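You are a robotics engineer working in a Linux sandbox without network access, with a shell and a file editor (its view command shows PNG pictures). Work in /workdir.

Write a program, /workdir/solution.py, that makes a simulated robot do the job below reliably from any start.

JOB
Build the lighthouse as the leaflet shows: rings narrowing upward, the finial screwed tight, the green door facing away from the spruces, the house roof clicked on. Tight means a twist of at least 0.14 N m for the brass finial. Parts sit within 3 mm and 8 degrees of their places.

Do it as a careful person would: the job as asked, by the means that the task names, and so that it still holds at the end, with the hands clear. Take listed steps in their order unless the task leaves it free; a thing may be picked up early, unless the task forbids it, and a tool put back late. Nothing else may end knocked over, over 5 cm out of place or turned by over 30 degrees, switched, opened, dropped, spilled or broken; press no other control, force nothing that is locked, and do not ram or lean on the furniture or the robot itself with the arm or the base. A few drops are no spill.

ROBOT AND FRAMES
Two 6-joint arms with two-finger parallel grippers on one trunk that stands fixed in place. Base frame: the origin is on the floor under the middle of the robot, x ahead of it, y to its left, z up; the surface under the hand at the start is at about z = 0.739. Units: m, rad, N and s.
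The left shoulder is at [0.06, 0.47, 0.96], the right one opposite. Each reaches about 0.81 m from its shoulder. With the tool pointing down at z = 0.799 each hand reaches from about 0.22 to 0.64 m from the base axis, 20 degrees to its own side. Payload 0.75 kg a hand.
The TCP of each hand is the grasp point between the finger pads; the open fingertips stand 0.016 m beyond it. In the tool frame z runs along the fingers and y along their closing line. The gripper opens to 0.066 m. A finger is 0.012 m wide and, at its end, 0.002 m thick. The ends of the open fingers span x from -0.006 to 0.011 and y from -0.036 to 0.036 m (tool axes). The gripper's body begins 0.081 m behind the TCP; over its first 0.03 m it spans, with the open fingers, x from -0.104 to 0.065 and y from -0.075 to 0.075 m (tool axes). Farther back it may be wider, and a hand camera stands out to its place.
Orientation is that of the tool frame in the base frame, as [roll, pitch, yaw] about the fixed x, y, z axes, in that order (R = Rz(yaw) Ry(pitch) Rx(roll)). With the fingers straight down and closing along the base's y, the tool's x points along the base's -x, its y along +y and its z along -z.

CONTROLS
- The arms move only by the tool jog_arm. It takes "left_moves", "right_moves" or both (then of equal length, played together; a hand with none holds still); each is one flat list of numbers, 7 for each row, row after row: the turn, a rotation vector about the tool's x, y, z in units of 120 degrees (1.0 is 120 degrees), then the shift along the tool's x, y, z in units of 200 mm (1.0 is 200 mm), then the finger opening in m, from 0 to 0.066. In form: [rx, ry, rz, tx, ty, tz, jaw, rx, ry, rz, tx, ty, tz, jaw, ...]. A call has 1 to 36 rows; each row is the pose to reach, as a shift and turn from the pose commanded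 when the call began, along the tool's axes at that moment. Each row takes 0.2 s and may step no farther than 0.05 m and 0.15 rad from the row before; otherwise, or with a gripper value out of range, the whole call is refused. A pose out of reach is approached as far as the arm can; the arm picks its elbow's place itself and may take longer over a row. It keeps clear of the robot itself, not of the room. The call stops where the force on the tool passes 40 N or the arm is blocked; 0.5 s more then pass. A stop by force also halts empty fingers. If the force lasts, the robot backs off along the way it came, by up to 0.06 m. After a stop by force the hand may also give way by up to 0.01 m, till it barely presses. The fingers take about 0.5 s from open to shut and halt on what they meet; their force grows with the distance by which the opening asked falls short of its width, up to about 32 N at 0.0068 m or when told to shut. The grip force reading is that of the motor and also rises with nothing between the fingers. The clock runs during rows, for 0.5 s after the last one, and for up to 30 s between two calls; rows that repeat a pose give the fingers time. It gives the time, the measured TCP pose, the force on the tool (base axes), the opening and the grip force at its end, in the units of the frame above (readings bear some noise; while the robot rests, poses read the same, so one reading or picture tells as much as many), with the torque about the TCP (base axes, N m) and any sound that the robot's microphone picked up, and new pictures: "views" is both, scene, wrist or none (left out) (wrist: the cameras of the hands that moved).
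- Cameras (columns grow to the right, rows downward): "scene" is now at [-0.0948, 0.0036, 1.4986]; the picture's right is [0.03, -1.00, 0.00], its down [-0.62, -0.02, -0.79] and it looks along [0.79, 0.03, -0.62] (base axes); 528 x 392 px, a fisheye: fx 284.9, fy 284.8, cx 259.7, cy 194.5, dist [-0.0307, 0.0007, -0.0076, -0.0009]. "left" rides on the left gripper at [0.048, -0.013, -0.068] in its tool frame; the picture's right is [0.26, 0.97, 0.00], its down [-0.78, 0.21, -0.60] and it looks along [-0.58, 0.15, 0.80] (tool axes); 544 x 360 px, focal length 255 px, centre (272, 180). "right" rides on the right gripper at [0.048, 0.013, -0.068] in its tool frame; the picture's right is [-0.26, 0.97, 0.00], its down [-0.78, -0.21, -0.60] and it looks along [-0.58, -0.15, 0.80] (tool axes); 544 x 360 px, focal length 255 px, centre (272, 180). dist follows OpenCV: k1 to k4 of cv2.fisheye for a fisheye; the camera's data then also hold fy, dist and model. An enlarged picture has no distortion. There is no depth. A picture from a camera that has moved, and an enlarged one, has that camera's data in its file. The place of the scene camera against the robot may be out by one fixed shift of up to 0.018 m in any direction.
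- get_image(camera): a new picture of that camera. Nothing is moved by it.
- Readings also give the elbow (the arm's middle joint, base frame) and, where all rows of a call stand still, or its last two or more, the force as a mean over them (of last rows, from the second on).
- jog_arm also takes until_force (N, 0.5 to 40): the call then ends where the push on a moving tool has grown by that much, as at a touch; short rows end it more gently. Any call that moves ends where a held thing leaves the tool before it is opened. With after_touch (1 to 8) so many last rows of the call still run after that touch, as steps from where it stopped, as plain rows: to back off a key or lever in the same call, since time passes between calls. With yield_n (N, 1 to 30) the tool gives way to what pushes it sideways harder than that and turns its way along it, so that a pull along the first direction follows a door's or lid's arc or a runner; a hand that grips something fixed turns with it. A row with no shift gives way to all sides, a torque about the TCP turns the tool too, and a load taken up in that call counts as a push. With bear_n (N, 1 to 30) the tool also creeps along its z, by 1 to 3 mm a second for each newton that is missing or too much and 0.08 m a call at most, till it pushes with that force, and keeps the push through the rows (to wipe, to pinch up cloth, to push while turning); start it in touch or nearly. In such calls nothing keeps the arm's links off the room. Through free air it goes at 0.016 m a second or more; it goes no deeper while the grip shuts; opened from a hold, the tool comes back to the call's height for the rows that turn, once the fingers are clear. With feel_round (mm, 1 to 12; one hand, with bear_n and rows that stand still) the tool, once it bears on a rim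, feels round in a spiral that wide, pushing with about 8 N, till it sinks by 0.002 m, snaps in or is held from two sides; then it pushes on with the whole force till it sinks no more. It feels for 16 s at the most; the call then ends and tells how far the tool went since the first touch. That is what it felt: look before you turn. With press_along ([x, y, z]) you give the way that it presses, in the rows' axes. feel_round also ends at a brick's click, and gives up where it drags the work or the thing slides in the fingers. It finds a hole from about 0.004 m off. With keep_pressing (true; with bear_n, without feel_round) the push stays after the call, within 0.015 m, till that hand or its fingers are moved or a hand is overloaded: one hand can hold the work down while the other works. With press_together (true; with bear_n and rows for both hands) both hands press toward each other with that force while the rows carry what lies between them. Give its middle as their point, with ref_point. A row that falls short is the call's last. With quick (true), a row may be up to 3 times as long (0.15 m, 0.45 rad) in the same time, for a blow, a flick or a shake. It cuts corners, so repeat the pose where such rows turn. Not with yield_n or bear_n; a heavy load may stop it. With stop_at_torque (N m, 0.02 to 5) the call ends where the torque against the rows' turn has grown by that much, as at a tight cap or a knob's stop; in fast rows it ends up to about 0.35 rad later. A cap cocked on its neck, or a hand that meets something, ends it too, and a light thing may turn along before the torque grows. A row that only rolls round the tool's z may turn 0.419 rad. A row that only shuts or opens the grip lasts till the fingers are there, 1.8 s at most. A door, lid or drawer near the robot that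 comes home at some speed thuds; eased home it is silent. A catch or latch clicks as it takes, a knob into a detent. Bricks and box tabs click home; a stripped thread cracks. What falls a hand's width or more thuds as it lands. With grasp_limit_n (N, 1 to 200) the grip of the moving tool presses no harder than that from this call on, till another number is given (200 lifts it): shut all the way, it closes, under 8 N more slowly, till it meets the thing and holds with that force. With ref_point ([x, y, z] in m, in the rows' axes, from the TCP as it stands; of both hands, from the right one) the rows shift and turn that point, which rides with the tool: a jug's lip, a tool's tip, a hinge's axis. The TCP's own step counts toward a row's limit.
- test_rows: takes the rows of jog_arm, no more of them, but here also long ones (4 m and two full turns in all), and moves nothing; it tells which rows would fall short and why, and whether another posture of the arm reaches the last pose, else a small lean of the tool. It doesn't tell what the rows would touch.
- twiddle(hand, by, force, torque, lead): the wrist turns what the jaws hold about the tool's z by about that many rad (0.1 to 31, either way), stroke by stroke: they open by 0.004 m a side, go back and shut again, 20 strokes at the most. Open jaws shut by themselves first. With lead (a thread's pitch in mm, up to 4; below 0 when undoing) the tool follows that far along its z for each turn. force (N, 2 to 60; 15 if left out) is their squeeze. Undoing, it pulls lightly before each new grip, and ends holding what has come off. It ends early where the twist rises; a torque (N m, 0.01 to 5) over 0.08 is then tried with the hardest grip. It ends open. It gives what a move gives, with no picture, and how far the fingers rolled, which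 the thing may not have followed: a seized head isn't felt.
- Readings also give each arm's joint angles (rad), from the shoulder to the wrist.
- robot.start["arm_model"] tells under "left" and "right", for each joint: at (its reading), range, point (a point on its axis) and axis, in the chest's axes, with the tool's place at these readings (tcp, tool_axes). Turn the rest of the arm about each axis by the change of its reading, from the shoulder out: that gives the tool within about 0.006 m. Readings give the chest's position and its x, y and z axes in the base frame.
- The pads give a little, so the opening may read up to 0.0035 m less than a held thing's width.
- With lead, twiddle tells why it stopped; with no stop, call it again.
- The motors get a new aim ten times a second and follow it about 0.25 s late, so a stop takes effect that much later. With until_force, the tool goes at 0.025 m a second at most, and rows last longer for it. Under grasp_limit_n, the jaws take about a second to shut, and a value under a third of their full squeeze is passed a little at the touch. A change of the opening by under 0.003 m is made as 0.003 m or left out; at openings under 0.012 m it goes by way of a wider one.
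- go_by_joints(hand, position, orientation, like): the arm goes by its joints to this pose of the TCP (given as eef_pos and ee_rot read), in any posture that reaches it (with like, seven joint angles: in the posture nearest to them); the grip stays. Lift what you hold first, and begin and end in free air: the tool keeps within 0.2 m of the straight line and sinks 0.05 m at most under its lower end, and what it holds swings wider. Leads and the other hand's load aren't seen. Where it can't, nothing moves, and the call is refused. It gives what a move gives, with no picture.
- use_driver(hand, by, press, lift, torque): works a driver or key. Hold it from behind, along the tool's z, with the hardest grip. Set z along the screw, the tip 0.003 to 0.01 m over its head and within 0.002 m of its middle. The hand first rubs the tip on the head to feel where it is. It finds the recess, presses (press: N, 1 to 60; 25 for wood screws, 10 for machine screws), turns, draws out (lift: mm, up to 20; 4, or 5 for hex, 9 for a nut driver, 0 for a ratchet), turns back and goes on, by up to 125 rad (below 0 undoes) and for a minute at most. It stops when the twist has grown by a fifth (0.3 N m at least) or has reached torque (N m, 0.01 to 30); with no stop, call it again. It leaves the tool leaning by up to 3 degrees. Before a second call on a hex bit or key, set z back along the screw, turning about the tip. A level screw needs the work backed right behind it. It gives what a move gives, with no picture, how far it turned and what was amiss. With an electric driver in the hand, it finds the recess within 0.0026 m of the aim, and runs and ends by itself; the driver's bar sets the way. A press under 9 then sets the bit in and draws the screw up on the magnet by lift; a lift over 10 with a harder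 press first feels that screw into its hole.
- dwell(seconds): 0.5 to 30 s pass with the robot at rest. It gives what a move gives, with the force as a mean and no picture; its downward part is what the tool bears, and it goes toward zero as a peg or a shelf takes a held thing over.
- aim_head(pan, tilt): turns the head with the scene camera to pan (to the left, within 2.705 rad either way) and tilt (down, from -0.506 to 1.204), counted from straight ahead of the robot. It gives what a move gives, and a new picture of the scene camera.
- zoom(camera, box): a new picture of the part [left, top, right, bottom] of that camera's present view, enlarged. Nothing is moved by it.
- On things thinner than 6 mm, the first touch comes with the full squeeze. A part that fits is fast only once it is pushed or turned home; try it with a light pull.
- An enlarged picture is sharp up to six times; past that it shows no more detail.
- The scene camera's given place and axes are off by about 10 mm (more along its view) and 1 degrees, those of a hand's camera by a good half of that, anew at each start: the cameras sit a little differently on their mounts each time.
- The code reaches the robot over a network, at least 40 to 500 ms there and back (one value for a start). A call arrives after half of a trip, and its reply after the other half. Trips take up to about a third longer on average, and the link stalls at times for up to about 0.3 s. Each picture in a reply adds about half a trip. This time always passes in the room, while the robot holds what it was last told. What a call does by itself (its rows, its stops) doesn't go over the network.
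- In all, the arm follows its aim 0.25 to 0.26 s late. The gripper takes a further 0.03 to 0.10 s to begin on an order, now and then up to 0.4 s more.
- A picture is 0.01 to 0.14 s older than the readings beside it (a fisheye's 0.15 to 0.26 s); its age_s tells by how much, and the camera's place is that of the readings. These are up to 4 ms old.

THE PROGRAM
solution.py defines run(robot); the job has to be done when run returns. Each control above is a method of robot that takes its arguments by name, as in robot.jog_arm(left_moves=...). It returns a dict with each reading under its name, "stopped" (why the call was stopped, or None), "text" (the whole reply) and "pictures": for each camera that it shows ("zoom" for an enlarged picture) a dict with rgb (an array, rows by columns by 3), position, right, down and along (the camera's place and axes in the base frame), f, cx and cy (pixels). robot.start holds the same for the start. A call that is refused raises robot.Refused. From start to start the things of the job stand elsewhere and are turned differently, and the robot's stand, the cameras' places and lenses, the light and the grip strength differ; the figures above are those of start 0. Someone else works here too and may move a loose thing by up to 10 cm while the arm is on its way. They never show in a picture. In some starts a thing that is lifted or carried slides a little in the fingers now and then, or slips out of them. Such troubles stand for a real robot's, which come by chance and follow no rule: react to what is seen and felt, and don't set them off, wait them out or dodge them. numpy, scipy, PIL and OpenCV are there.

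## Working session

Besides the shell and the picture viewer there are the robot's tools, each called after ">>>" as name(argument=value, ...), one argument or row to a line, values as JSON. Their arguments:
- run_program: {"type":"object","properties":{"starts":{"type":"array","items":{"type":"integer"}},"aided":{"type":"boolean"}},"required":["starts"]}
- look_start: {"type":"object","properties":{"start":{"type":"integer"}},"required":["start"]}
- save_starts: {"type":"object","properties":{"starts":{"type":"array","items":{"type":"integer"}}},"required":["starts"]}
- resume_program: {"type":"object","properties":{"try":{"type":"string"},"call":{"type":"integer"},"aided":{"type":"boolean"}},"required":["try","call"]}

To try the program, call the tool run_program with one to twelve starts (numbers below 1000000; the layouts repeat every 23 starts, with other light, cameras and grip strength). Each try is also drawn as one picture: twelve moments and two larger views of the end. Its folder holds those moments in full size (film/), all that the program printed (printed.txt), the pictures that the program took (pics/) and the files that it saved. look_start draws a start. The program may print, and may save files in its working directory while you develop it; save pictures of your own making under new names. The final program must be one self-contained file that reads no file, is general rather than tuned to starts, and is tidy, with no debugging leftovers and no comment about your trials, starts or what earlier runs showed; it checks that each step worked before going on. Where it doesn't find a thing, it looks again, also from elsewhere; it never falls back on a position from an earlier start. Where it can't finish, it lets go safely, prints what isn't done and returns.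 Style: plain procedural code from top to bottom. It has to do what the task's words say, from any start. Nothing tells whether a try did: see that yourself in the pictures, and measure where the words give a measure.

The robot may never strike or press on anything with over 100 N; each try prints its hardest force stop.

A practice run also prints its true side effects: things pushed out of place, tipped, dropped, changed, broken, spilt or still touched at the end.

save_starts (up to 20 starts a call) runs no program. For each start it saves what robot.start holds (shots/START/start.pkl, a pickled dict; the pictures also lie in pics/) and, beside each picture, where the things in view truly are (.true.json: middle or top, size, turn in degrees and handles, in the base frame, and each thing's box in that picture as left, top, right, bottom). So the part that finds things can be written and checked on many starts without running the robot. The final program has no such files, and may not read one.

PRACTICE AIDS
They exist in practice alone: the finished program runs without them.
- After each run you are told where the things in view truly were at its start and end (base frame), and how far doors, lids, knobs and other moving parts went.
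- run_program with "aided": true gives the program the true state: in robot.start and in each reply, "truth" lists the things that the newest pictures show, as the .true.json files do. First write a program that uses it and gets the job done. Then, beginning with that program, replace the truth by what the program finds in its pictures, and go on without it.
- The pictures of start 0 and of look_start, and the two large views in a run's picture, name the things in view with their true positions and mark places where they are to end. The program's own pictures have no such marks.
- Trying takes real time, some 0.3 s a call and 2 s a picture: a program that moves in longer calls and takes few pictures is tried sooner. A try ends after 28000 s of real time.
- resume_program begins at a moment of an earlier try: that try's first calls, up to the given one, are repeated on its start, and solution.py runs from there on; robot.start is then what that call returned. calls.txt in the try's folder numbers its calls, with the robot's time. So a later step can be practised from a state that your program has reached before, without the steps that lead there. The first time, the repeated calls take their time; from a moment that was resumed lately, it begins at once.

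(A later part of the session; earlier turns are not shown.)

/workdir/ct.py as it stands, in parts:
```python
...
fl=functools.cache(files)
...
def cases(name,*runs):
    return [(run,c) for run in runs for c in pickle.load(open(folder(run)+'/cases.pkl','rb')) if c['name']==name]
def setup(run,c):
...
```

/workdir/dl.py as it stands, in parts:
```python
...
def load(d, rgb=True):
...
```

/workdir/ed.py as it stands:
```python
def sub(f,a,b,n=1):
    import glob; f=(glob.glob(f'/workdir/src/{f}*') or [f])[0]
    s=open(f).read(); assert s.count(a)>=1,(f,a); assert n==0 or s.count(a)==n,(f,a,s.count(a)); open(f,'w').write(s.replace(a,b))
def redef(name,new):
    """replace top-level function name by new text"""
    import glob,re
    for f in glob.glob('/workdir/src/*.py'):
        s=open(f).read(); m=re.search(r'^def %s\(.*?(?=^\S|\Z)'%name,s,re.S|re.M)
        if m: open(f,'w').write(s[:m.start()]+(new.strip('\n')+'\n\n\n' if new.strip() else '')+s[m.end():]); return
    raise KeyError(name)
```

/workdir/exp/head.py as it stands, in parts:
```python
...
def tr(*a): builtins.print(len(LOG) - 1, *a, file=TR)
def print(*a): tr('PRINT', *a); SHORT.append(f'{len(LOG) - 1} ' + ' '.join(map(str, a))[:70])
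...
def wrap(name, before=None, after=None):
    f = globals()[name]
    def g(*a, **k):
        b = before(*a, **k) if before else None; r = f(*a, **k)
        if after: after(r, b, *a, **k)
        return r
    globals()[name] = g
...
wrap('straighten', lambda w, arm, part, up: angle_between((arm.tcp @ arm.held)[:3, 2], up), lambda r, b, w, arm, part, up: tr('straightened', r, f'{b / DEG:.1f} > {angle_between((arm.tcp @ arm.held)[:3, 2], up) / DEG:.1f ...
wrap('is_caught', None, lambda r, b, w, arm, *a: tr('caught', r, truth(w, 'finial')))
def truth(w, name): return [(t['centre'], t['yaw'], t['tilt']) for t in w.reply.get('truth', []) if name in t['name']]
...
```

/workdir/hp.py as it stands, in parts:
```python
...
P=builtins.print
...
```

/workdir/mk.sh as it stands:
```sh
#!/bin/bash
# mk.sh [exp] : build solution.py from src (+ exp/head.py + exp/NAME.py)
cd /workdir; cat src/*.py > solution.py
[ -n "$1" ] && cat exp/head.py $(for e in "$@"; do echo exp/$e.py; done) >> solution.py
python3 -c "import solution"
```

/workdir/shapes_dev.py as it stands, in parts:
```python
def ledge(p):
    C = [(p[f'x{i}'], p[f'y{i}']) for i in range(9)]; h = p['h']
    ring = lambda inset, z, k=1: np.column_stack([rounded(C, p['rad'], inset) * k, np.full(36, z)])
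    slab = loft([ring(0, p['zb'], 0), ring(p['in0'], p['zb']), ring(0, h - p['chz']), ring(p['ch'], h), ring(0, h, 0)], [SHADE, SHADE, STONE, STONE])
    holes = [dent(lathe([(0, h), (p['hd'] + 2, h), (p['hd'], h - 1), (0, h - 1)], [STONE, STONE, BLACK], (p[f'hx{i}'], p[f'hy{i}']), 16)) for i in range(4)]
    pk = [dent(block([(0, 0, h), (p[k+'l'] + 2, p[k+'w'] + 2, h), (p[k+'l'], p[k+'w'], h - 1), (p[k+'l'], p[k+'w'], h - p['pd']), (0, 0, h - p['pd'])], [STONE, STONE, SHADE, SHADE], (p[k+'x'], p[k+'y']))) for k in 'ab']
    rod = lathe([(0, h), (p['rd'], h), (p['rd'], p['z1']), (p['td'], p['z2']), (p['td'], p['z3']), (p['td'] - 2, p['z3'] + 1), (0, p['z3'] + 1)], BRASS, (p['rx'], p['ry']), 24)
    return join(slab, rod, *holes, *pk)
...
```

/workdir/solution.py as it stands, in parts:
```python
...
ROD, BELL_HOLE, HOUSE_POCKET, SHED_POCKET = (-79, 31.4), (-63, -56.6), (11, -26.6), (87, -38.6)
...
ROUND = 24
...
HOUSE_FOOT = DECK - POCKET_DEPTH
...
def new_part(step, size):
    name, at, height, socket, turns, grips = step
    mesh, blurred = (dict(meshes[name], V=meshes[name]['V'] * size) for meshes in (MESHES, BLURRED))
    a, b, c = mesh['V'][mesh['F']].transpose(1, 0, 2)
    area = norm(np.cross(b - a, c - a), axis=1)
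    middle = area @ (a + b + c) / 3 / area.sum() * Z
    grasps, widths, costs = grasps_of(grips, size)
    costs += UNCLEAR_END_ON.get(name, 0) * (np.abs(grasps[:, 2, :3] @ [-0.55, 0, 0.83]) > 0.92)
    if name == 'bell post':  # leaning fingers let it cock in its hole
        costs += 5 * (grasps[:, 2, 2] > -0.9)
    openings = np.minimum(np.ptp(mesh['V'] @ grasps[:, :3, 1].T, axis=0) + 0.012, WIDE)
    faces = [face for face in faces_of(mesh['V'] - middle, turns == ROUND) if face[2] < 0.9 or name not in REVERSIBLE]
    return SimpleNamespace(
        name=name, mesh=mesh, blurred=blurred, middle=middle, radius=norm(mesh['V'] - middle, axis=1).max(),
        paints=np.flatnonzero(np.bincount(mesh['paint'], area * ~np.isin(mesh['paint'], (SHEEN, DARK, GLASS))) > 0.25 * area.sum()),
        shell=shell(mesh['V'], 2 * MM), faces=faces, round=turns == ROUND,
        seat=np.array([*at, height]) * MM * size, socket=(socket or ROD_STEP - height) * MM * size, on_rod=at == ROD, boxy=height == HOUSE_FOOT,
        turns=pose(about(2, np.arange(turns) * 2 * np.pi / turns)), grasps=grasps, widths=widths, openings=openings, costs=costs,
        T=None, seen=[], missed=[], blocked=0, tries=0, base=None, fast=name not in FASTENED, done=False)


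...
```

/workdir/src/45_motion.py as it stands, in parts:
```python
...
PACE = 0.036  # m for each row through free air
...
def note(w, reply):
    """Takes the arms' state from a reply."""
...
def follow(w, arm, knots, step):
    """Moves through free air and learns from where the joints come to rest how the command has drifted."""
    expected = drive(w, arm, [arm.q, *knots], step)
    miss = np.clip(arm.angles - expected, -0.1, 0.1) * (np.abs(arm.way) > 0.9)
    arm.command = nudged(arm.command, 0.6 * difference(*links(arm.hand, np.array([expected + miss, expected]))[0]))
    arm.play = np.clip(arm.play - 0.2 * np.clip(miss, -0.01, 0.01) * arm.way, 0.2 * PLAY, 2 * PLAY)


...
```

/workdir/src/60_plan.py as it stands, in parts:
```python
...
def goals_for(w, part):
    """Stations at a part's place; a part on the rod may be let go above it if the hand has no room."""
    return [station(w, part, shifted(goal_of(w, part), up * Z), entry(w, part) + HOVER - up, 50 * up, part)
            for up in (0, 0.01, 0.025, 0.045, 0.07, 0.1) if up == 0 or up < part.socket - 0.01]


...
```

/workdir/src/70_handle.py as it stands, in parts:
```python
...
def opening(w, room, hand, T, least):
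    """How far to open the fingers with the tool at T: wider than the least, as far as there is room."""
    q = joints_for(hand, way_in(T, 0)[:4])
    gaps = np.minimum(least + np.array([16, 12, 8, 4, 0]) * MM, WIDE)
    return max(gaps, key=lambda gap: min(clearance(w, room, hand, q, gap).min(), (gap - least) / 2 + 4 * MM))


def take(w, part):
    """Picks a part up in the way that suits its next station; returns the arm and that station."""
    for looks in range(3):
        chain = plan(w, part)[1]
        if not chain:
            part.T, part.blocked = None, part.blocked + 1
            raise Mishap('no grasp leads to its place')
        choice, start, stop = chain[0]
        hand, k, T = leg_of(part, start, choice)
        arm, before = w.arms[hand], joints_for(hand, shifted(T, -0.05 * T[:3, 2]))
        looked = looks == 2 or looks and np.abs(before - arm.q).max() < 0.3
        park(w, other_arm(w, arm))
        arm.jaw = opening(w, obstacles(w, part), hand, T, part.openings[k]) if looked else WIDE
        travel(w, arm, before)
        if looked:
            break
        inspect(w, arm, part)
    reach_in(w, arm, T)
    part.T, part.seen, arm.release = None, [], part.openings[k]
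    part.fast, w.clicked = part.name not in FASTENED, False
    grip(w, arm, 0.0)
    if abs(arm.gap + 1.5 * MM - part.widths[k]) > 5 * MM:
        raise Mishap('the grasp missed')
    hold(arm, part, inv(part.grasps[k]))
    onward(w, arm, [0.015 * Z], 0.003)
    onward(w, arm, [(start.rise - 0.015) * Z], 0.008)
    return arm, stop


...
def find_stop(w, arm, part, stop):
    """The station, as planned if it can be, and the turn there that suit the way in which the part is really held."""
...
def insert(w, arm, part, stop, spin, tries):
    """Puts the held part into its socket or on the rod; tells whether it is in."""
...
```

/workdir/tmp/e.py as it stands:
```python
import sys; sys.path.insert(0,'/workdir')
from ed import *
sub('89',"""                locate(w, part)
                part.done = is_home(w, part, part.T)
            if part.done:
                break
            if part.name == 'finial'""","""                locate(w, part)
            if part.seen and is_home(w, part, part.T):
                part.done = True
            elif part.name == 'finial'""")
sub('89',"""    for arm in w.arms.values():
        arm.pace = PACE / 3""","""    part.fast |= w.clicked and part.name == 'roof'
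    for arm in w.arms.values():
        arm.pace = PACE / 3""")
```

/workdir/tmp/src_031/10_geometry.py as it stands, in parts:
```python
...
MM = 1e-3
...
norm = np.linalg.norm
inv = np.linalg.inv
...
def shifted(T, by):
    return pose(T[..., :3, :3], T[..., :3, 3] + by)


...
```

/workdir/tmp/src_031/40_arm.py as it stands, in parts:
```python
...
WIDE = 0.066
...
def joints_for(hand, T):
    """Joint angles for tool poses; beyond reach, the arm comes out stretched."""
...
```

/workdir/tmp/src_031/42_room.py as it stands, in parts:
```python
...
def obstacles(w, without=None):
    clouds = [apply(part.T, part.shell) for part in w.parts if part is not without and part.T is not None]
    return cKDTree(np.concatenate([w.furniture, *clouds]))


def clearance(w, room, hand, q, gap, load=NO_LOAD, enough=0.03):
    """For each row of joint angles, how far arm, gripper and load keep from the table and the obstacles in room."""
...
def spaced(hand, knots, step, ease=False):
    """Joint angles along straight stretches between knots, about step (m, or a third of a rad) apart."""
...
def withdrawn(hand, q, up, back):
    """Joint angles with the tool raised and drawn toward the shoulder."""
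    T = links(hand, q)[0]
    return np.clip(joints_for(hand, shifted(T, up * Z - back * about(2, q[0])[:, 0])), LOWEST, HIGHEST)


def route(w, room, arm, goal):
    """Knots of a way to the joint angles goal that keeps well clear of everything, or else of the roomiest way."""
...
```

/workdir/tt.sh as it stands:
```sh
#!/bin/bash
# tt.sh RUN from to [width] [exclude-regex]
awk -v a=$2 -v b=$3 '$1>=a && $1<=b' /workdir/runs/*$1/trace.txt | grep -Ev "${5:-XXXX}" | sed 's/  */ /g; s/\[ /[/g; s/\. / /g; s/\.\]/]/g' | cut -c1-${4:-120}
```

```bash
cd /workdir && cat src/42_room.py && python3 - <<'E'
import pickle,numpy as np
L=pickle.load(open('runs/048_start32/log.pkl','rb'))
for k in (155,156,157):
    r=L[k][2]; print(k,L[k][0],len(L[k][1].get('left_moves',[]))//7,r['time_s'],r['left_eef_pos'],r['left_ee_rot'],r['left_contact_force'],r['left_joint angles'])
print(L[156][2]['text'][:420])
print([(k,[(x['centre'],x['yaw']) for x in L[k][2].get('truth') or [] if x['name'] in('granite ledge',)]) for k in range(140,176) if L[k][2]['pictures']][:4])
E
```

```text
# ---------------------------------------------------------------- keeping clear of things

NO_LOAD = np.zeros((0, 4))


def surface(V, F, spacing):
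    """Points spread evenly over triangles, and the triangle of each."""
    a, b, c = V[F].transpose(1, 0, 2)
    area = np.cumsum(norm(cross(b - a, c - a), axis=1)) / 2
    k = np.arange(0.5, area[-1] / spacing ** 2)
    face = np.searchsorted(area, k * spacing ** 2)
    u = np.sqrt(1 - (area[face] - k * spacing ** 2) / np.diff(area, prepend=0)[face])[:, None]
    v = (k * 0.618034 % 1)[:, None]
    return a[face] * (1 - u) + u * (b[face] * (1 - v) + c[face] * v), face


def shell(V, spacing):
    """Points on the convex hull of corners."""
    hull = ConvexHull(V, qhull_options='QJ')
    return np.concatenate([V[hull.vertices], surface(V, hull.simplices, spacing)[0]])


def gripper_balls(hand, gap):
    """Centres and radii of balls that fill the gripper, in the tool's frame."""
    balls = []
    for z in (15, 12.5, 9, 5.5, 1.5, -3.5, -10, -18, -28, -42, -58):
        t = (16 - z) / 58.6
        r = np.clip(10.6 * t, 1.2, 11)
        across = np.linspace(-1.3 - 19.8 * t + r, max(8.9 + 11.8 * t, 42 * t - 21) - r, 4)
        balls += [(x, side * (gap / 2 / MM + 5 * t + r), z, r) for x in across for side in (-1, 1)]
    balls += [(x, y, -86, 17) for x in (-9, 7) for y in range(-63, 64, 18)]
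    balls += [(x, y, -116, 22) for x in range(-95, 0, 22) for y in (-8, 8)]
    balls += [(52, -14 * SIDE[hand], -75, 19), (30, -10 * SIDE[hand], -85, 15), (-5, 0, -160, 42)]
    return np.array(balls) * MM


def furniture(w):
    """Points on the ledge, the leaflet and the mats."""
    return np.concatenate([apply(w.ledge, surface(LEDGE['V'], LEDGE['F'], 2 * MM)[0]), shell(leaflet_mesh(*w.leaflet)['V'], 5 * MM),
                           *(apply(T, surface(PAD['V'], PAD['F'][PAD['N'][:, 2] > -0.5], 2 * MM)[0]) for T in w.mats)])


def obstacles(w, without=None):
    clouds = [apply(part.T, part.shell) for part in w.parts if part is not without and part.T is not None]
    return cKDTree(np.concatenate([w.furniture, *clouds]))


def clearance(w, room, hand, q, gap, load=NO_LOAD, enough=0.03):
    """For each row of joint angles, how far arm, gripper and load keep from the table and the obstacles in room."""
    T, elbow, wrist = links(hand, q)
    balls = np.concatenate([gripper_balls(hand, gap), load])
    along = np.linspace(0, 1, 9)[:, None]
    centres = np.concatenate([balls[:, :3] @ T[:, :3, :3].transpose(0, 2, 1) + T[:, None, :3, 3],
                              wrist[:, None] * (1 - along) + elbow[:, None] * along], 1)
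    radii = np.append(balls[:, 3], [0.045] * len(along))
    trunk = np.maximum(centres[..., 0] - 0.17, centres[..., 2] - 0.82)
    free = np.minimum((np.minimum(centres[..., 2] - w.table, trunk) - radii).min(1), enough)
    for low, high in ((0, 0.005), (0.005, 0.012), (0.012, 0.025), (0.025, 0.05)):
        some = (radii >= low) & (radii < high)
        distances = room.query(centres[:, some], distance_upper_bound=radii[some].max() + enough)[0]
        free = np.minimum(free, (distances - radii[some]).min(1))
    return free


def spaced(hand, knots, step, ease=False):
    """Joint angles along straight stretches between knots, about step (m, or a third of a rad) apart."""
    knots = np.array(knots)
    t = np.linspace(0, len(knots) - 1, 20 * len(knots) - 19)
    fine = np.stack([np.interp(t, range(len(knots)), column) for column in knots.T], 1)
    moves = np.diff(links(hand, fine)[0], axis=0)
    lengths = np.max([norm(moves[:, :3, 3], axis=1), norm(moves[:, :3, :3], axis=(1, 2)) / 4.3,
                      np.abs(np.diff(fine, axis=0)).max(1) / 5], 0)
    run = np.concatenate([[0], np.cumsum(lengths + 1e-9)])
    at = np.linspace(0, 1, int(run[-1] / step) + 2)
    if ease:
        at = np.convolve(np.pad(at, 3, 'edge'), np.ones(4) / 4, 'valid')
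    return np.stack([np.interp(at * run[-1], run, column) for column in fine.T], 1)


def withdrawn(hand, q, up, back):
    """Joint angles with the tool raised and drawn toward the shoulder."""
    T = links(hand, q)[0]
    return np.clip(joints_for(hand, shifted(T, up * Z - back * about(2, q[0])[:, 0])), LOWEST, HIGHEST)


def route(w, room, arm, goal):
    """Knots of a way to the joint angles goal that keeps well clear of everything, or else of the roomiest way."""
    best = (-np.inf,)
    for up, back in sorted(itertools.product((0, 0.04, 0.1, 0.18, 0.28), (0, 0.06, 0.14, 0.24)), key=sum):
        first, last = withdrawn(arm.hand, arm.q, up, back), withdrawn(arm.hand, goal, up, back)
        for via in ([last], [first], [first, last]) if up + back else ([],):
            path = spaced(arm.hand, [arm.q, *via, goal], 0.015)
            free = clearance(w, room, arm.hand, path, max(arm.gap, arm.jaw), arm.load)
            widening = np.arange(len(path)) * 2.5 * MM - 2 * MM
            spare = (free - np.minimum(0.028, np.minimum(free[0] + widening, free[-1] + widening[::-1]))).min()
            if spare > best[0]:
                best = spare, [*via, goal]
            if spare > 0:
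                return best[1]
    return best[1]


155 jog_arm 5 381.9 [0.2936, -0.0851, 0.799] [3.065, 0.872, 1.496] [2.1, -2.9, -4.0] [1.051, 0.756, 0.0, 1.592, 1.616, 0.374, -2.018]
156 jog_arm 36 398.0 [0.3932, 0.0153, 0.9406] [-3.095, -0.669, -2.178] [5.7, -7.0, 4.8] [0.721, 0.672, 0.0, 1.103, 0.688, 1.295, 1.529]
157 dwell 0 399.2 [0.393, 0.0154, 0.9406] [-3.095, -0.669, -2.178] [6.2, -7.8, 6.0] [0.721, 0.67, 0.0, 1.103, 0.688, 1.295, 1.529]
time_s: 398.0
left_eef_pos: [0.3932, 0.0153, 0.9406]
left_ee_rot: [-3.095, -0.669, -2.178]
left_contact_force: [5.7, -7.0, 4.8]
left_torque: [0.43, 0.06, -0.08]
left_finger_gap: 0.0536
left_grip_force: 33.0
left_joint angles: [0.721, 0.672, 0.0, 1.103, 0.688, 1.295, 1.529]
left_elbow: [0.235, 0.3159, 1.1578]
right_eef_pos: [0.248, -0.6784, 0.9956]
right_ee_rot: [3.136, -0.016, 2.445]
right_contact_force: [-0.6, -1.2,
[(144, [([0.438, 0.009, 0.849], -34.0)]), (160, [([0.438, 0.009, 0.849], -34.0)]), (175, [([0.438, 0.009, 0.849], -34.0)])]
```

```bash
cd /workdir && cat > tmp/r1.py <<'E'
import sys,os; sys.path.insert(0,'/workdir')
from ct import *
run='048_start32'
r,c=[x for x in cases('look_in_hand',run) if x[1]['call']==160][0]
w,arm,part=setup(r,c); L=fl(run)[1]; note(w,L[155][2])
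stop,spin=find_stop(w,arm,part,goals_for(w,part)[0])
hov=joints_for(arm.hand,shifted(stop.T@spin@inv(arm.held),stop.rise*Z)); goal=withdrawn(arm.hand,hov,.04,.03)
room=obstacles(w); import time; t=time.time(); k=route(w,room,arm,goal); P(time.time()-t)
path=spaced(arm.hand,[arm.q,*k],.015); free=clearance(w,room,arm.hand,path,arm.gap,arm.load)
P(np.round([arm.q,*k],2).tolist()); P(np.round(free/MM).astype(int).tolist()); P(clearance(w,room,arm.hand,np.array([hov,goal]),arm.gap,arm.load)/MM)
note(w,L[156][2]); P(clearance(w,room,arm.hand,arm.q[None],arm.gap,arm.load)/MM,np.round(arm.q,2).tolist(), norm(path-arm.q,axis=1).argmin(), np.round(path[norm(path-arm.q,axis=1).argmin()],2).tolist())
E
python3 tmp/r1.py
```

```text
Traceback (most recent call last):
  File "/workdir/tmp/r1.py", line 6, in <module>
    stop,spin=find_stop(w,arm,part,goals_for(w,part)[0])
              ~~~~~~~~~^^^^^^^^^^^^^^^^^^^^^^^^^^^^^^^^^
  File "/workdir/solution.py", line 1734, in find_stop
    held = altered(part, grasps=inv(arm.held)[None], openings=[arm.release])
                                                               ^^^^^^^^^^^
AttributeError: 'types.SimpleNamespace' object has no attribute 'release'
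```

```bash
cd /workdir && sed -i 's/^w,arm,part=setup(r,c);/w,arm,part=setup(r,c); arm.release=WIDE; arm.jaw=0; w.furniture=furniture(w);/' tmp/r1.py && python3 tmp/r1.py
```

```text
2.6996734142303467
[[-1.05, 0.76, 1.59, -1.62, 0.42, 1.99], [-1.05, 0.25, 1.76, -0.96, 0.51, 1.26], [-0.72, 0.48, 1.16, -0.65, 1.44, -1.63], [-0.72, 0.89, 1.04, -0.7, 1.21, -1.45]]
[30, 30, 30, 30, 30, 30, 30, 30, 30, 30, 30, 30, 30, 30, 30, 30, 30, 30, 30, 30, 30, 30, 30, 30, 30, 30, 30, 30, 30, 30, 30, 30, 30, 30, 30, 30, 30, 30, 30, 30, 30, 30, 30, 30, 30, 30, 30, 30, 30, 30, 30, 30, 30, 30, 30, 30, 30, 30, 30, 30, 30, 30, 30, 30, 30, 30, 30, 30, 30, 30, 30, 30, 30, 30, 30, 30, 30, 30, 27, 16, 3, -5, -9, -9, -14, -13, -15, -16]
[  3.8 -16.4]
[3.9] [-0.71, 0.67, 1.1, -0.69, 1.34, -1.56] 80 [-0.72, 0.67, 1.11, -0.68, 1.33, -1.55]
```

```bash
cd /workdir && grep -n "route(\|travel(" src/*.py exp/head.py | cut -c1-170; cat src/71_sweep.py src/72_press.py
```

```text
src/42_room.py:86:def route(w, room, arm, goal):
src/45_motion.py:122:def travel(w, arm, goal, room=None):
src/45_motion.py:123:    follow(w, arm, route(w, room or obstacles(w), arm, goal), arm.pace)
src/45_motion.py:139:        follow(w, arm, [goal] if w.furniture is None else route(w, obstacles(w), arm, goal), arm.pace)
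src/55_calibrate.py:95:            travel(w, arm, q, room)
src/70_handle.py:15:                    travel(w, arm, q)
src/70_handle.py:53:        travel(w, arm, before)
src/70_handle.py:196:    travel(w, arm, withdrawn(arm.hand, joints_for(arm.hand, shifted(stop.T @ spin @ inv(arm.held), stop.rise * Z)), 0.04, 0.03))
src/70_handle.py:203:        travel(w, arm, joints_for(arm.hand, shifted(stop.T @ spin @ inv(arm.held), stop.rise * Z)))
src/71_sweep.py:52:    travel(w, arm, joints_for(arm.hand, shifted(T, -0.05 * T[:3, 2])), room)
src/72_press.py:28:    travel(w, arm, joints_for(arm.hand, shifted(T, 0.03 * Z)))
src/75_screw.py:72:    travel(w, arm, np.clip(joints_for(arm.hand, shifted(T, 0.008 * Z - 0.025 * T[:3, 2])), LOWEST, HIGHEST))
src/80_tow.py:69:    travel(w, arm, path[0])
# ---------------------------------------------------------------- freeing a part that cannot be grasped

RAKE = 0.012  # opening of the fingers that push a part


def is_hemmed_in(w, part):
    """Whether a loose part lies where no hand can take it."""
    here = station(w, part, part.T)
    return not is_threaded(w, part, part.T) and not cheapest_chain(w, obstacles(w, part), part, here, [], [here])[1]


def ways_out(w, part):
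    """The directions along the table in which a part comes into the open and within easy reach, the best first."""
    def merit(way):
        free = [around.query(body + far * way)[0].min() for far in np.linspace(0, 0.045, 8)]
        span = min(norm((body.mean(0) + 0.045 * way - SHOULDER[hand])[:2]) for hand in HANDS)
        return np.minimum(free, 0.03).mean() - abs(span - 0.45) / 5

    body, things = apply(part.T, part.shell[::5]), obstacles(w, part).data
    around = cKDTree(things[things[:, 2] > body[:, 2].min() + 4 * MM])
    return sorted(about(2, np.arange(0, 360, 20) * DEG) @ X, key=merit, reverse=True)


def sweep_for(w, part):
    """An arm, the tool's pose with the fingertips low beside a part, and the shift that pushes the part free."""
    everything, room, body = obstacles(w), obstacles(w, part), apply(part.T, part.shell)
    heading, lean, roll = np.array(list(itertools.product(range(0, 360, 30), range(0, 71, 14), range(0, 360, 45)))).T * DEG
    heights = np.arange(body[:, 2].min() + 4 * MM, body[:, 2].max() - 5 * MM, 3 * MM)
    for way, height, spare in itertools.product(ways_out(w, part)[:9], heights, (8 * MM, 16 * MM)):
        layer = body[np.abs(body[:, 2] - height - 3 * MM) < 3 * MM]
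        tips = layer.mean(0) - 3 * MM * Z + way * (((layer - layer.mean(0)) @ way).min() - spare - RAKE / 2)
        T, shift = tool(tips, heading, lean, roll) @ pose(p=np.array([-3.8, 0, -16]) * MM), (0.045 + spare) * way
        for arm in w.arms.values():
            pushing = np.stack([shifted(T, share * shift) for share in np.linspace(0, 1, 8)] + [shifted(T, shift + 0.04 * Z)], 1)
            paths = joints_for(arm.hand, np.concatenate([way_in(T, 0)[:, :4], pushing], 1))
            for k in sorted(np.flatnonzero(leeway(paths).min(1) > 0.05), key=lambda k: lean[k] - T[k, :3, 2] @ way)[:40]:
                if all(clearance(w, things, arm.hand, q, RAKE, enough=4 * MM).min() > 2 * MM
                       for things, q in ((everything, paths[k, :1]), (everything, paths[k, :4]), (room, paths[k]))):
                    return arm, T[k], shift


def sweep(w, part):
    """Pushes a part into the open with the fingertips."""
    push, room = sweep_for(w, part), obstacles(w)
    part.missed.append(part.T)
    part.T, part.blocked = None, part.blocked + 1
    if not push:
        raise Mishap('it can be neither grasped nor pushed free')
    arm, T, shift = push
    park(w, other_arm(w, arm))
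    arm.jaw = RAKE
    travel(w, arm, joints_for(arm.hand, shifted(T, -0.05 * T[:3, 2])), room)
    reach_in(w, arm, T)
    onward(w, arm, [shift, -0.15 * shift, 0.04 * Z], 0.003)
    park(w, arm)


# ---------------------------------------------------------------- clicking the roof on

ASTRIDE = 0.026  # opening of the fingers that press on the roof
FIRM = 31  # N; more than any catch takes


def press_for(w, part):
    """The arm and the tool's pose, leaning little, with a fingertip on either slope of the roof."""
    heading, lean, flip = np.array(list(itertools.product(range(0, 360, 15), range(0, 41, 5), (0, 180)))).T * DEG
    T = goal_of(w, part) @ tool(4 * MM * Z, heading, lean, heading + flip) @ pose(p=np.array([-3.8, 0, -26]) * MM)
    room, best = obstacles(w, part), (0,)
    for arm in w.arms.values():
        q, raised = joints_for(arm.hand, np.array([T, shifted(T, 0.03 * Z)]))
        worth = np.minimum(np.minimum(leeway(q), leeway(raised)), 0.2) * np.exp(-lean - 2 * np.abs(T[:, 2, 1])) * (1 + 0.01 * q[:, 2])
        worth *= clearance(w, room, arm.hand, q, ASTRIDE) > 4 * MM
        if worth.max() > best[0]:
            best = worth.max(), arm, T[worth.argmax()]
    if best[0] == 0:
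        raise Mishap('no hand can press on it')
    return best[1:]


def press_on(w, part):
    """Presses the roof straight down, harder step by step, until it clicks; returns the arm."""
    arm, T = press_for(w, part)
    park(w, other_arm(w, arm))
    arm.jaw = ASTRIDE
    travel(w, arm, joints_for(arm.hand, shifted(T, 0.03 * Z)))
    T = look_at_seat(w, arm, part, hand_picture(w, arm), part).change @ T
    approach(w, arm, T, (12, 4))
    lower(w, arm, T[2, 3] - 8 * MM, 3)
    for _ in range(11):
        if not w.clicked and arm.force[2] < FIRM and arm.tcp[2, 3] > T[2, 3] - 0.01:
            drive(w, arm, [arm.aim, arm.aim - 4 * GIVE * jacobian(arm.hand, arm.q, 0.016 * Z)[:, 2]], 2 * MM)
    part.fast = w.clicked or arm.force[2] >= FIRM
    let_go(w, arm, ASTRIDE)
    return arm
```

```bash
cd /workdir && python3 - <<'E'
from ed import *
sub('42_room','''keeps well clear of everything, or else of the roomiest way."""''','''keeps well clear of everything, or else of the roomiest way; and its least clearance."""''')
sub('42_room','''                best = spare, [*via, goal]
            if spare > 0:
                return best[1]
    return best[1]''','''                best = spare, [*via, goal], free.min()
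            if spare > 0:
                return best[1:]
    return best[1:]''')
sub('42_room','''def route(w, room''','''def short_of(w, arm, q):
    """Joint angles a little above and short of q, as far as there is room."""
    options = np.array([withdrawn(arm.hand, q, up, back) for up, back in ((0.04, 0.03), (0.04, 0.01), (0.02, 0.015), (0.02, 0), (0, 0))])
    return options[clearance(w, obstacles(w), arm.hand, options, arm.gap, arm.load, enough=0.008).argmax()]


def route(w, room''')
redef('travel','''
def travel(w, arm, goal, room=None):
    """Goes round the obstacles to the joint angles goal, slowly if the way is tight."""
    knots, free = route(w, room or obstacles(w), arm, goal)
    follow(w, arm, knots, arm.pace if free > 2 * MM else PACE / 4)
''')
sub('45_motion','''        follow(w, arm, [goal] if w.furniture is None else route(w, obstacles(w), arm, goal), arm.pace)
''','''        if w.furniture is None:
            follow(w, arm, [goal], arm.pace)
        else:
            travel(w, arm, goal)
''')
sub('70_handle',"travel(w, arm, withdrawn(arm.hand, joints_for(arm.hand, shifted(stop.T @ spin @ inv(arm.held), stop.rise * Z)), 0.04, 0.03))","travel(w, arm, short_of(w, arm, joints_for(arm.hand, shifted(stop.T @ spin @ inv(arm.held), stop.rise * Z))))")
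sub('70_handle','''        arm.jaw = opening(w, obstacles(w, part), hand, T, part.openings[k]) if looked else WIDE
''','''        room = obstacles(w, part)
        cramped = clearance(w, room, hand, before[None], WIDE)[0] < 4 * MM
        arm.jaw = opening(w, room, hand, T, part.openings[k]) if looked or cramped else WIDE
''')
sub('exp/head.py',"wrap('is_caught'","wrap('route', None, lambda r, b, *a: r[1] < 6 * MM and tr(f'tight route {r[1] / MM:.1f}', sys._getframe(3).f_code.co_name))\nwrap('is_caught'")
E
sed -i 's/k=route(w,room,arm,goal);/k=route(w,room,arm,goal)[0];/; s/goal=withdrawn(arm.hand,hov,.04,.03)/goal=short_of(w,arm,hov)/' tmp/r1.py; ./mk.sh full; python3 tmp/r1.py | cut -c1-400 | tail -3; ./tt.sh 048_start52 222 240 150 | grep -v "seat\|  on\|appr"; ./tt.sh 048_start52 596 612 260 | grep -v "seat\|  on\|appr";  ./tt.sh 048_start25 352 385 150 | grep -v "seat\|  on\|appr"; ./tt.sh 048_start27 110 116 150 | grep -v "seat\|  on\|appr"
```

```text
224 found spruce [492 -147.9 754.8] tilt 69 0.87
224 plan spruce 5.9 g2.5r17>-52G0
226 inspect [-1 0.3 -0.5] [-2.2 3.7 -1.1] 0.90 tilt 70
226 plan spruce 5.9 g1.4r4>-67G0
232 grip 0.0 () gap 14.0 off [-0.9 -1.3 -0.6] F [-1.3 -0.6 8 ]
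232 PRINT spruce: the grasp missed
234 let go [-0.1 -1.4 0.6] rot [-0.2 0.1 -0 ] F [-0.9 -0.7 7.9] M [-0.16, 0.22, -0.02] roll -0.031 gap 14.0 grip 32.6
236 grip 0.05561999297026989 () gap 55.4 off [-0.5 0.7 -0.5] F [-0.1 -0 -0.1]
598 on -2.4 [-0.4 -0 -0.6] lag -0.6 F [-0.2 0.5 0.9]
599 on -2.4 [-0.4 -0.5 -2.1] lag 0.2 F [0.7 -0.8 1.1]
600 on -2.4 [-0.1 0 -3.2] lag 1.6 F [0 -0.4 2.3]
601 on -2.4 [0.6 -0.3 -6.4] lag 0.9 F [0.1 -0.2 1.8]
602 on -2.4 [0.5 0 -8.6] lag 1.0 F [0 -1.1 1.9]
603 grip 0.0 (8,) gap 43.5 off [0.2 0.1 0.8] F [0.1 -0.8 1.8]
604 PRINT medium white ring: a pose was out of reach
605 let go [0 0 0] rot [0 0 -0] F [-0.3 -1.2 0.6] M [0.04, 0.01, 0.09] roll 0.023 gap 43.5 grip 8.6
607 grip 0.066 () gap 65.5 off [1 0.5 -0.5] F [0.1 -0.9 -1.1]
352 grip 0.039562066731971816 () gap 39.9 off [0 0.3 -0.8] F [-3 1.3 0.4]
358 sits True [0 0.2 0.9] [-0.1 -0.1 106.7]
358 confirm True [0.84, 0.85]
358 ===== house 965s
358 plan house 0.8 g0.0r0>0G0
360 inspect [-0.8 -1.6 -0.5] [154.2 -92.2 0.9] 0.01 tilt 179
360 PRINT house: it is not where it was
366 --- try 2 house
378 found house [418.6 -268.7 760.7] tilt 0 0.94
378 plan house 0.8 g0.0r0>0G0
380 inspect [-0.3 0.1 0.2] [-0 -0 -0] 0.95 tilt 0
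380 plan house 0.8 g0.0r0>0G0
113 plan spruce 1.6 g0.1r-22>-22G0
113 plan spruce 1.7 g0.1r30>30G0
113 plan spruce 7.8 g0.5r-40>10R g0.2r-55>45G0
113 plan house 0.7 g0.1r-15>-15G0
113 plan shed 1.6 g1.0r-30>-30G0
113 plan bell post 1.3 g0.1r-22>-22G0
113 towed off by [2.6 -2.2 -0 ] [-0 0 7.1] [0.542, 0.524]
113 ===== spruce 339s
113 plan spruce inf 
113 PRINT spruce: no grasp leads to its place
116 ===== spruce 355s
116 plan spruce 1.3 g0.1r-30>-30G0Traceback (most recent call last):
  File "/workdir/tmp/r1.py", line 8, in <module>
    room=obstacles(w); import time; t=time.time(); k=route(w,room,arm,goal)[0]; P(time.time()-t)
                                                     ~~~~~^^^^^^^^^^^^^^^^^
  File "/workdir/solution.py", line 2316, in g
    if after: after(r, b, *a, **k)
              ~~~~~^^^^^^^^^^^^^^^
  File "/workdir/solution.py", line 2362, in <lambda>
    wrap('route', None, lambda r, b, *a: r[1] < 6 * MM and tr(f'tight route {r[1] / MM:.1f}', sys._getframe(3).f_code.co_name))
                                                                                              ~~~~~~~~~~~~~^^^
ValueError: call stack is not deep enough
```

```bash
cd /workdir && sed -i "s/sys._getframe(3).f_code.co_name))/sys._getframe(2).f_back and sys._getframe(3).f_code.co_name))/" exp/head.py; ./mk.sh full; python3 tmp/r1.py | cut -c1-400 | tail -3
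./mk.sh; python3 - <<'E'
import ast,re,collections
s=open('/workdir/solution.py').read(); t=ast.parse(s)
names=collections.Counter(re.findall(r'[A-Za-z_]\w*',s))
top=[n.name for n in t.body if isinstance(n,(ast.FunctionDef,ast.ClassDef))]+[x.id for n in t.body if isinstance(n,ast.Assign) for tg in n.targets for x in ast.walk(tg) if isinstance(x,ast.Name)]+[a.asname or a.name for n in t.body if isinstance(n,(ast.Import,ast.ImportFrom)) for a in n.names]
loads=collections.Counter(x.id for x in ast.walk(t) if isinstance(x,ast.Name) and isinstance(x.ctx,ast.Load))
print('unused',[n for n in top if not loads[n]]); print('dups',[n for n,c in collections.Counter(top).items() if c>1])
for f in ast.walk(t):
    if isinstance(f,ast.FunctionDef):
        ld={x.id for x in ast.walk(f) if isinstance(x,ast.Name) and isinstance(x.ctx,ast.Load)}
        st={x.id for x in ast.walk(f) if isinstance(x,ast.Name) and isinstance(x.ctx,ast.Store)}|{a.arg for a in f.args.args}
        if st-ld-{'_'}: print(f.name,st-ld-{'_'})
print(len(s.split('\n')),'lines; long:',[(i+1,len(l)) for i,l in enumerate(s.split('\n')) if len(l)>140])
print(re.findall(r'truth|open\(|pickle|start \d|trial|debug',s))
E
sed -n 1,30p solution.py
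```

```text
[30, 30, 30, 30, 30, 30, 30, 30, 30, 30, 30, 30, 30, 30, 30, 30, 30, 30, 30, 30, 30, 30, 30, 30, 30, 30, 30, 30, 30, 30, 30, 30, 30, 30, 30, 30, 30, 30, 30, 30, 30, 30, 30, 30, 30, 30, 30, 30, 30, 30, 30, 30, 30, 30, 30, 30, 30, 30, 30, 30, 30, 30, 30, 30, 30, 30, 30, 30, 30, 30, 30, 30, 30, 30, 30, 30, 30, 30, 30, 30, 30, 30, 30, 30, 30, 30, 30, 30, 30, 30, 27, 21, 10, 3, 2, 2, 3, 4, 4, 4, 4]
[3.8 3.8]
[3.9] [-0.71, 0.67, 1.1, -0.69, 1.34, -1.56] 71 [-0.77, 0.58, 0.79, -0.65, 1.54, -1.4]
unused []
dups []
2250 lines; long: [(334, 144), (571, 149), (2133, 141)]
[]
import itertools
from types import SimpleNamespace

import cv2
import numpy as np
from scipy.spatial import ConvexHull, cKDTree
from scipy.spatial.transform import Rotation
from scipy.stats import siegelslopes

# ---------------------------------------------------------------- poses

X, Y, Z = np.eye(3)
MM = 1e-3
DEG = np.pi / 180
norm = np.linalg.norm
inv = np.linalg.inv
CUBE_TURNS = Rotation.create_group('O').as_matrix()


def altered(record, **changes):
    return SimpleNamespace(**{**vars(record), **changes})


def turn(vector):
    """Rotation matrix of a rotation vector."""
    return cv2.Rodrigues(np.asarray(vector, float))[0]


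def turn_vector(R):
    """Rotation vector of a rotation matrix or pose."""
```

```bash
cd /workdir && grep -n "#" solution.py | grep -v -- "-----" | sed 's/^\([0-9]*\):.*#/\1 #/' | cut -c1-170; sed -n '334p;571p;2133p' solution.py; sed -n 26,40p src/55_calibrate.py >/dev/null; grep -n "def look_round" -A16 solution.py; grep -n "def find_furniture" -A14 solution.py
```

```text
282 # these share one step of the leaflet
283 # these look the same either way up
284 # costs of grasps in which the hand's camera looks along them
286 # Name, place on the ledge, height there, depth of its socket, turns that leave it as it was,
287 # and grips (closing axis, width, height, reluctance).
326 # leaning fingers let it cock in its hole
349 # For each paint, the ranges of log(red/green), log(blue/green) and log(brightness/128).
454 # a wire has two contours, and does not show before its own part
765 # rad by which friction holds each joint back
766 # rad by which each joint sinks under 1 N m of the arm's weight
767 # Spreads of what the readings do not show: the joints' zeros, their bending under load, the base's height and tilt.
769 # m for each row through free air
1169 # from afar, upright is likelier
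1324 # spreads of a picture's centre (rad) and scale
1501 # a far-reaching arm is too unsteady for the stud
1900 # opening of the fingers that push a part
1957 # opening of the fingers that press on the roof
1958 # N; more than any catch takes
1996 # N m, as the wrist reads a twist together with its own friction
1997 # by which the hand sinks for each rad
2078 # m from a shoulder, for the parts that want the hand upright
2079 # m2; how a ledge that is pulled by its rod shares its motion between sliding and turning
        seat=np.array([*at, height]) * MM * size, socket=(socket or ROD_STEP - height) * MM * size, on_rod=at == ROD, boxy=height == HOUSE_FOOT,
    across, along = (np.arange(-int(r / cell), int(r / cell) + 1) * cell for r, cell in ((reach, k * line['pixel']), (depth, 2 * k * line['pixel'])))
                    free = min(clearance(w, room, arm.hand, path[:4], WIDE).min(), clearance(w, around, arm.hand, path, WIDE).min() - 4 * MM)
1405:def look_round(w, arm):
1406-    """Pictures of the ledge and of the arm's own mat, from postures that differ as much as they can, well away from the rod."""
1407-    berth = lathe([(0, 0), (100, 0), (100, ROD_TOP), (0, ROD_TOP)], BRASS, ROD)
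1408-    room = cKDTree(np.concatenate([w.furniture, apply(w.ledge, shell(berth['V'], 5 * MM))]))
1409-    shots = []
1410-    for T, count in ((w.ledge, 8), (w.mats[HANDS.index(arm.hand)], 4)):
1411-        options = np.concatenate([view_poses(w, room, arm, T[:3, 3], distance, 0.045) for distance in (0.24, 0.31, 0.38)])
1412-        chosen = [options[0]]
1413-        while len(chosen) < count:
1414-            chosen.append(options[norm((options[:, None] - chosen) * [3, 2, 2, 1, 1, 0.5], axis=2).min(1).argmax()])
1415-        for q in sorted(chosen, key=lambda q: q[5], reverse=bool(shots)):
1416-            travel(w, arm, q, room)
1417-            shots.append(hand_picture(w, arm))
1418-    park(w, arm)
1419-    return shots
1420-
1421-
1099:def find_furniture(w, picture):
1100-    """Finds ledge, mats and leaflet as well as the scene camera alone can; returns its picture in true colours."""
1101-    pic = prepare(picture)
1102-    w.head = pic['camera'] = pic['given']
1103-    rough = find_ledge(pic, w.table)
1104-    w.gain = stone_gain(pic, inv(w.head) @ rough)
1105-    pic = dict(prepare(picture, w.gain), camera=w.head)
1106-    w.ledge = fit_flat(pic, LEDGE, rough, 0.04).T
1107-    w.mats = [fit_mat(pic, T).T for T in find_mats(pic, w.ledge)]
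1108-    w.leaflet = find_leaflet(pic, w.ledge)
1109-    w.tabletop = find_tabletop(pic, w.leaflet)
1110-    w.furniture = furniture(w)
1111-    return pic
1112-
1113-
```

```bash
cd /workdir && python3 - <<'E'
from ed import *
sub('10_geometry','import itertools\n','''"""Builds the model lighthouse in the order of its leaflet.

The head surveys the table, and both arms are calibrated against the ledge. Things are found by fitting models of the kit to the
pictures. If the ledge stands too far off, it is slid nearer. Each part is then grasped, turned over by way of the table if need be,
felt into its place and checked with two cameras. The roof is pressed until it clicks, and the finial is turned until it is tight.
"""
import itertools
''')
sub('22_kit','''MM * size, on_rod=at == ROD, boxy=height == HOUSE_FOOT,
''','''MM * size,
''')
sub('22_kit',"faces=faces, round=turns == ROUND,\n","faces=faces, round=turns == ROUND, on_rod=at == ROD, boxy=height == HOUSE_FOOT,\n")
sub('30_fit',"int(r / cell) + 1) * cell for r, cell in ((reach, k","int(r / cell) + 1) * cell\n                     for r, cell in ((reach, k")
sub('80_tow',"WIDE).min(), clearance(w, around","WIDE).min(),\n                               clearance(w, around")
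E
./mk.sh; md5sum solution.py; cp solution.py tmp/final_a.py
```

```text
626991b938045df10cd5afe1eba325a2  solution.py
```

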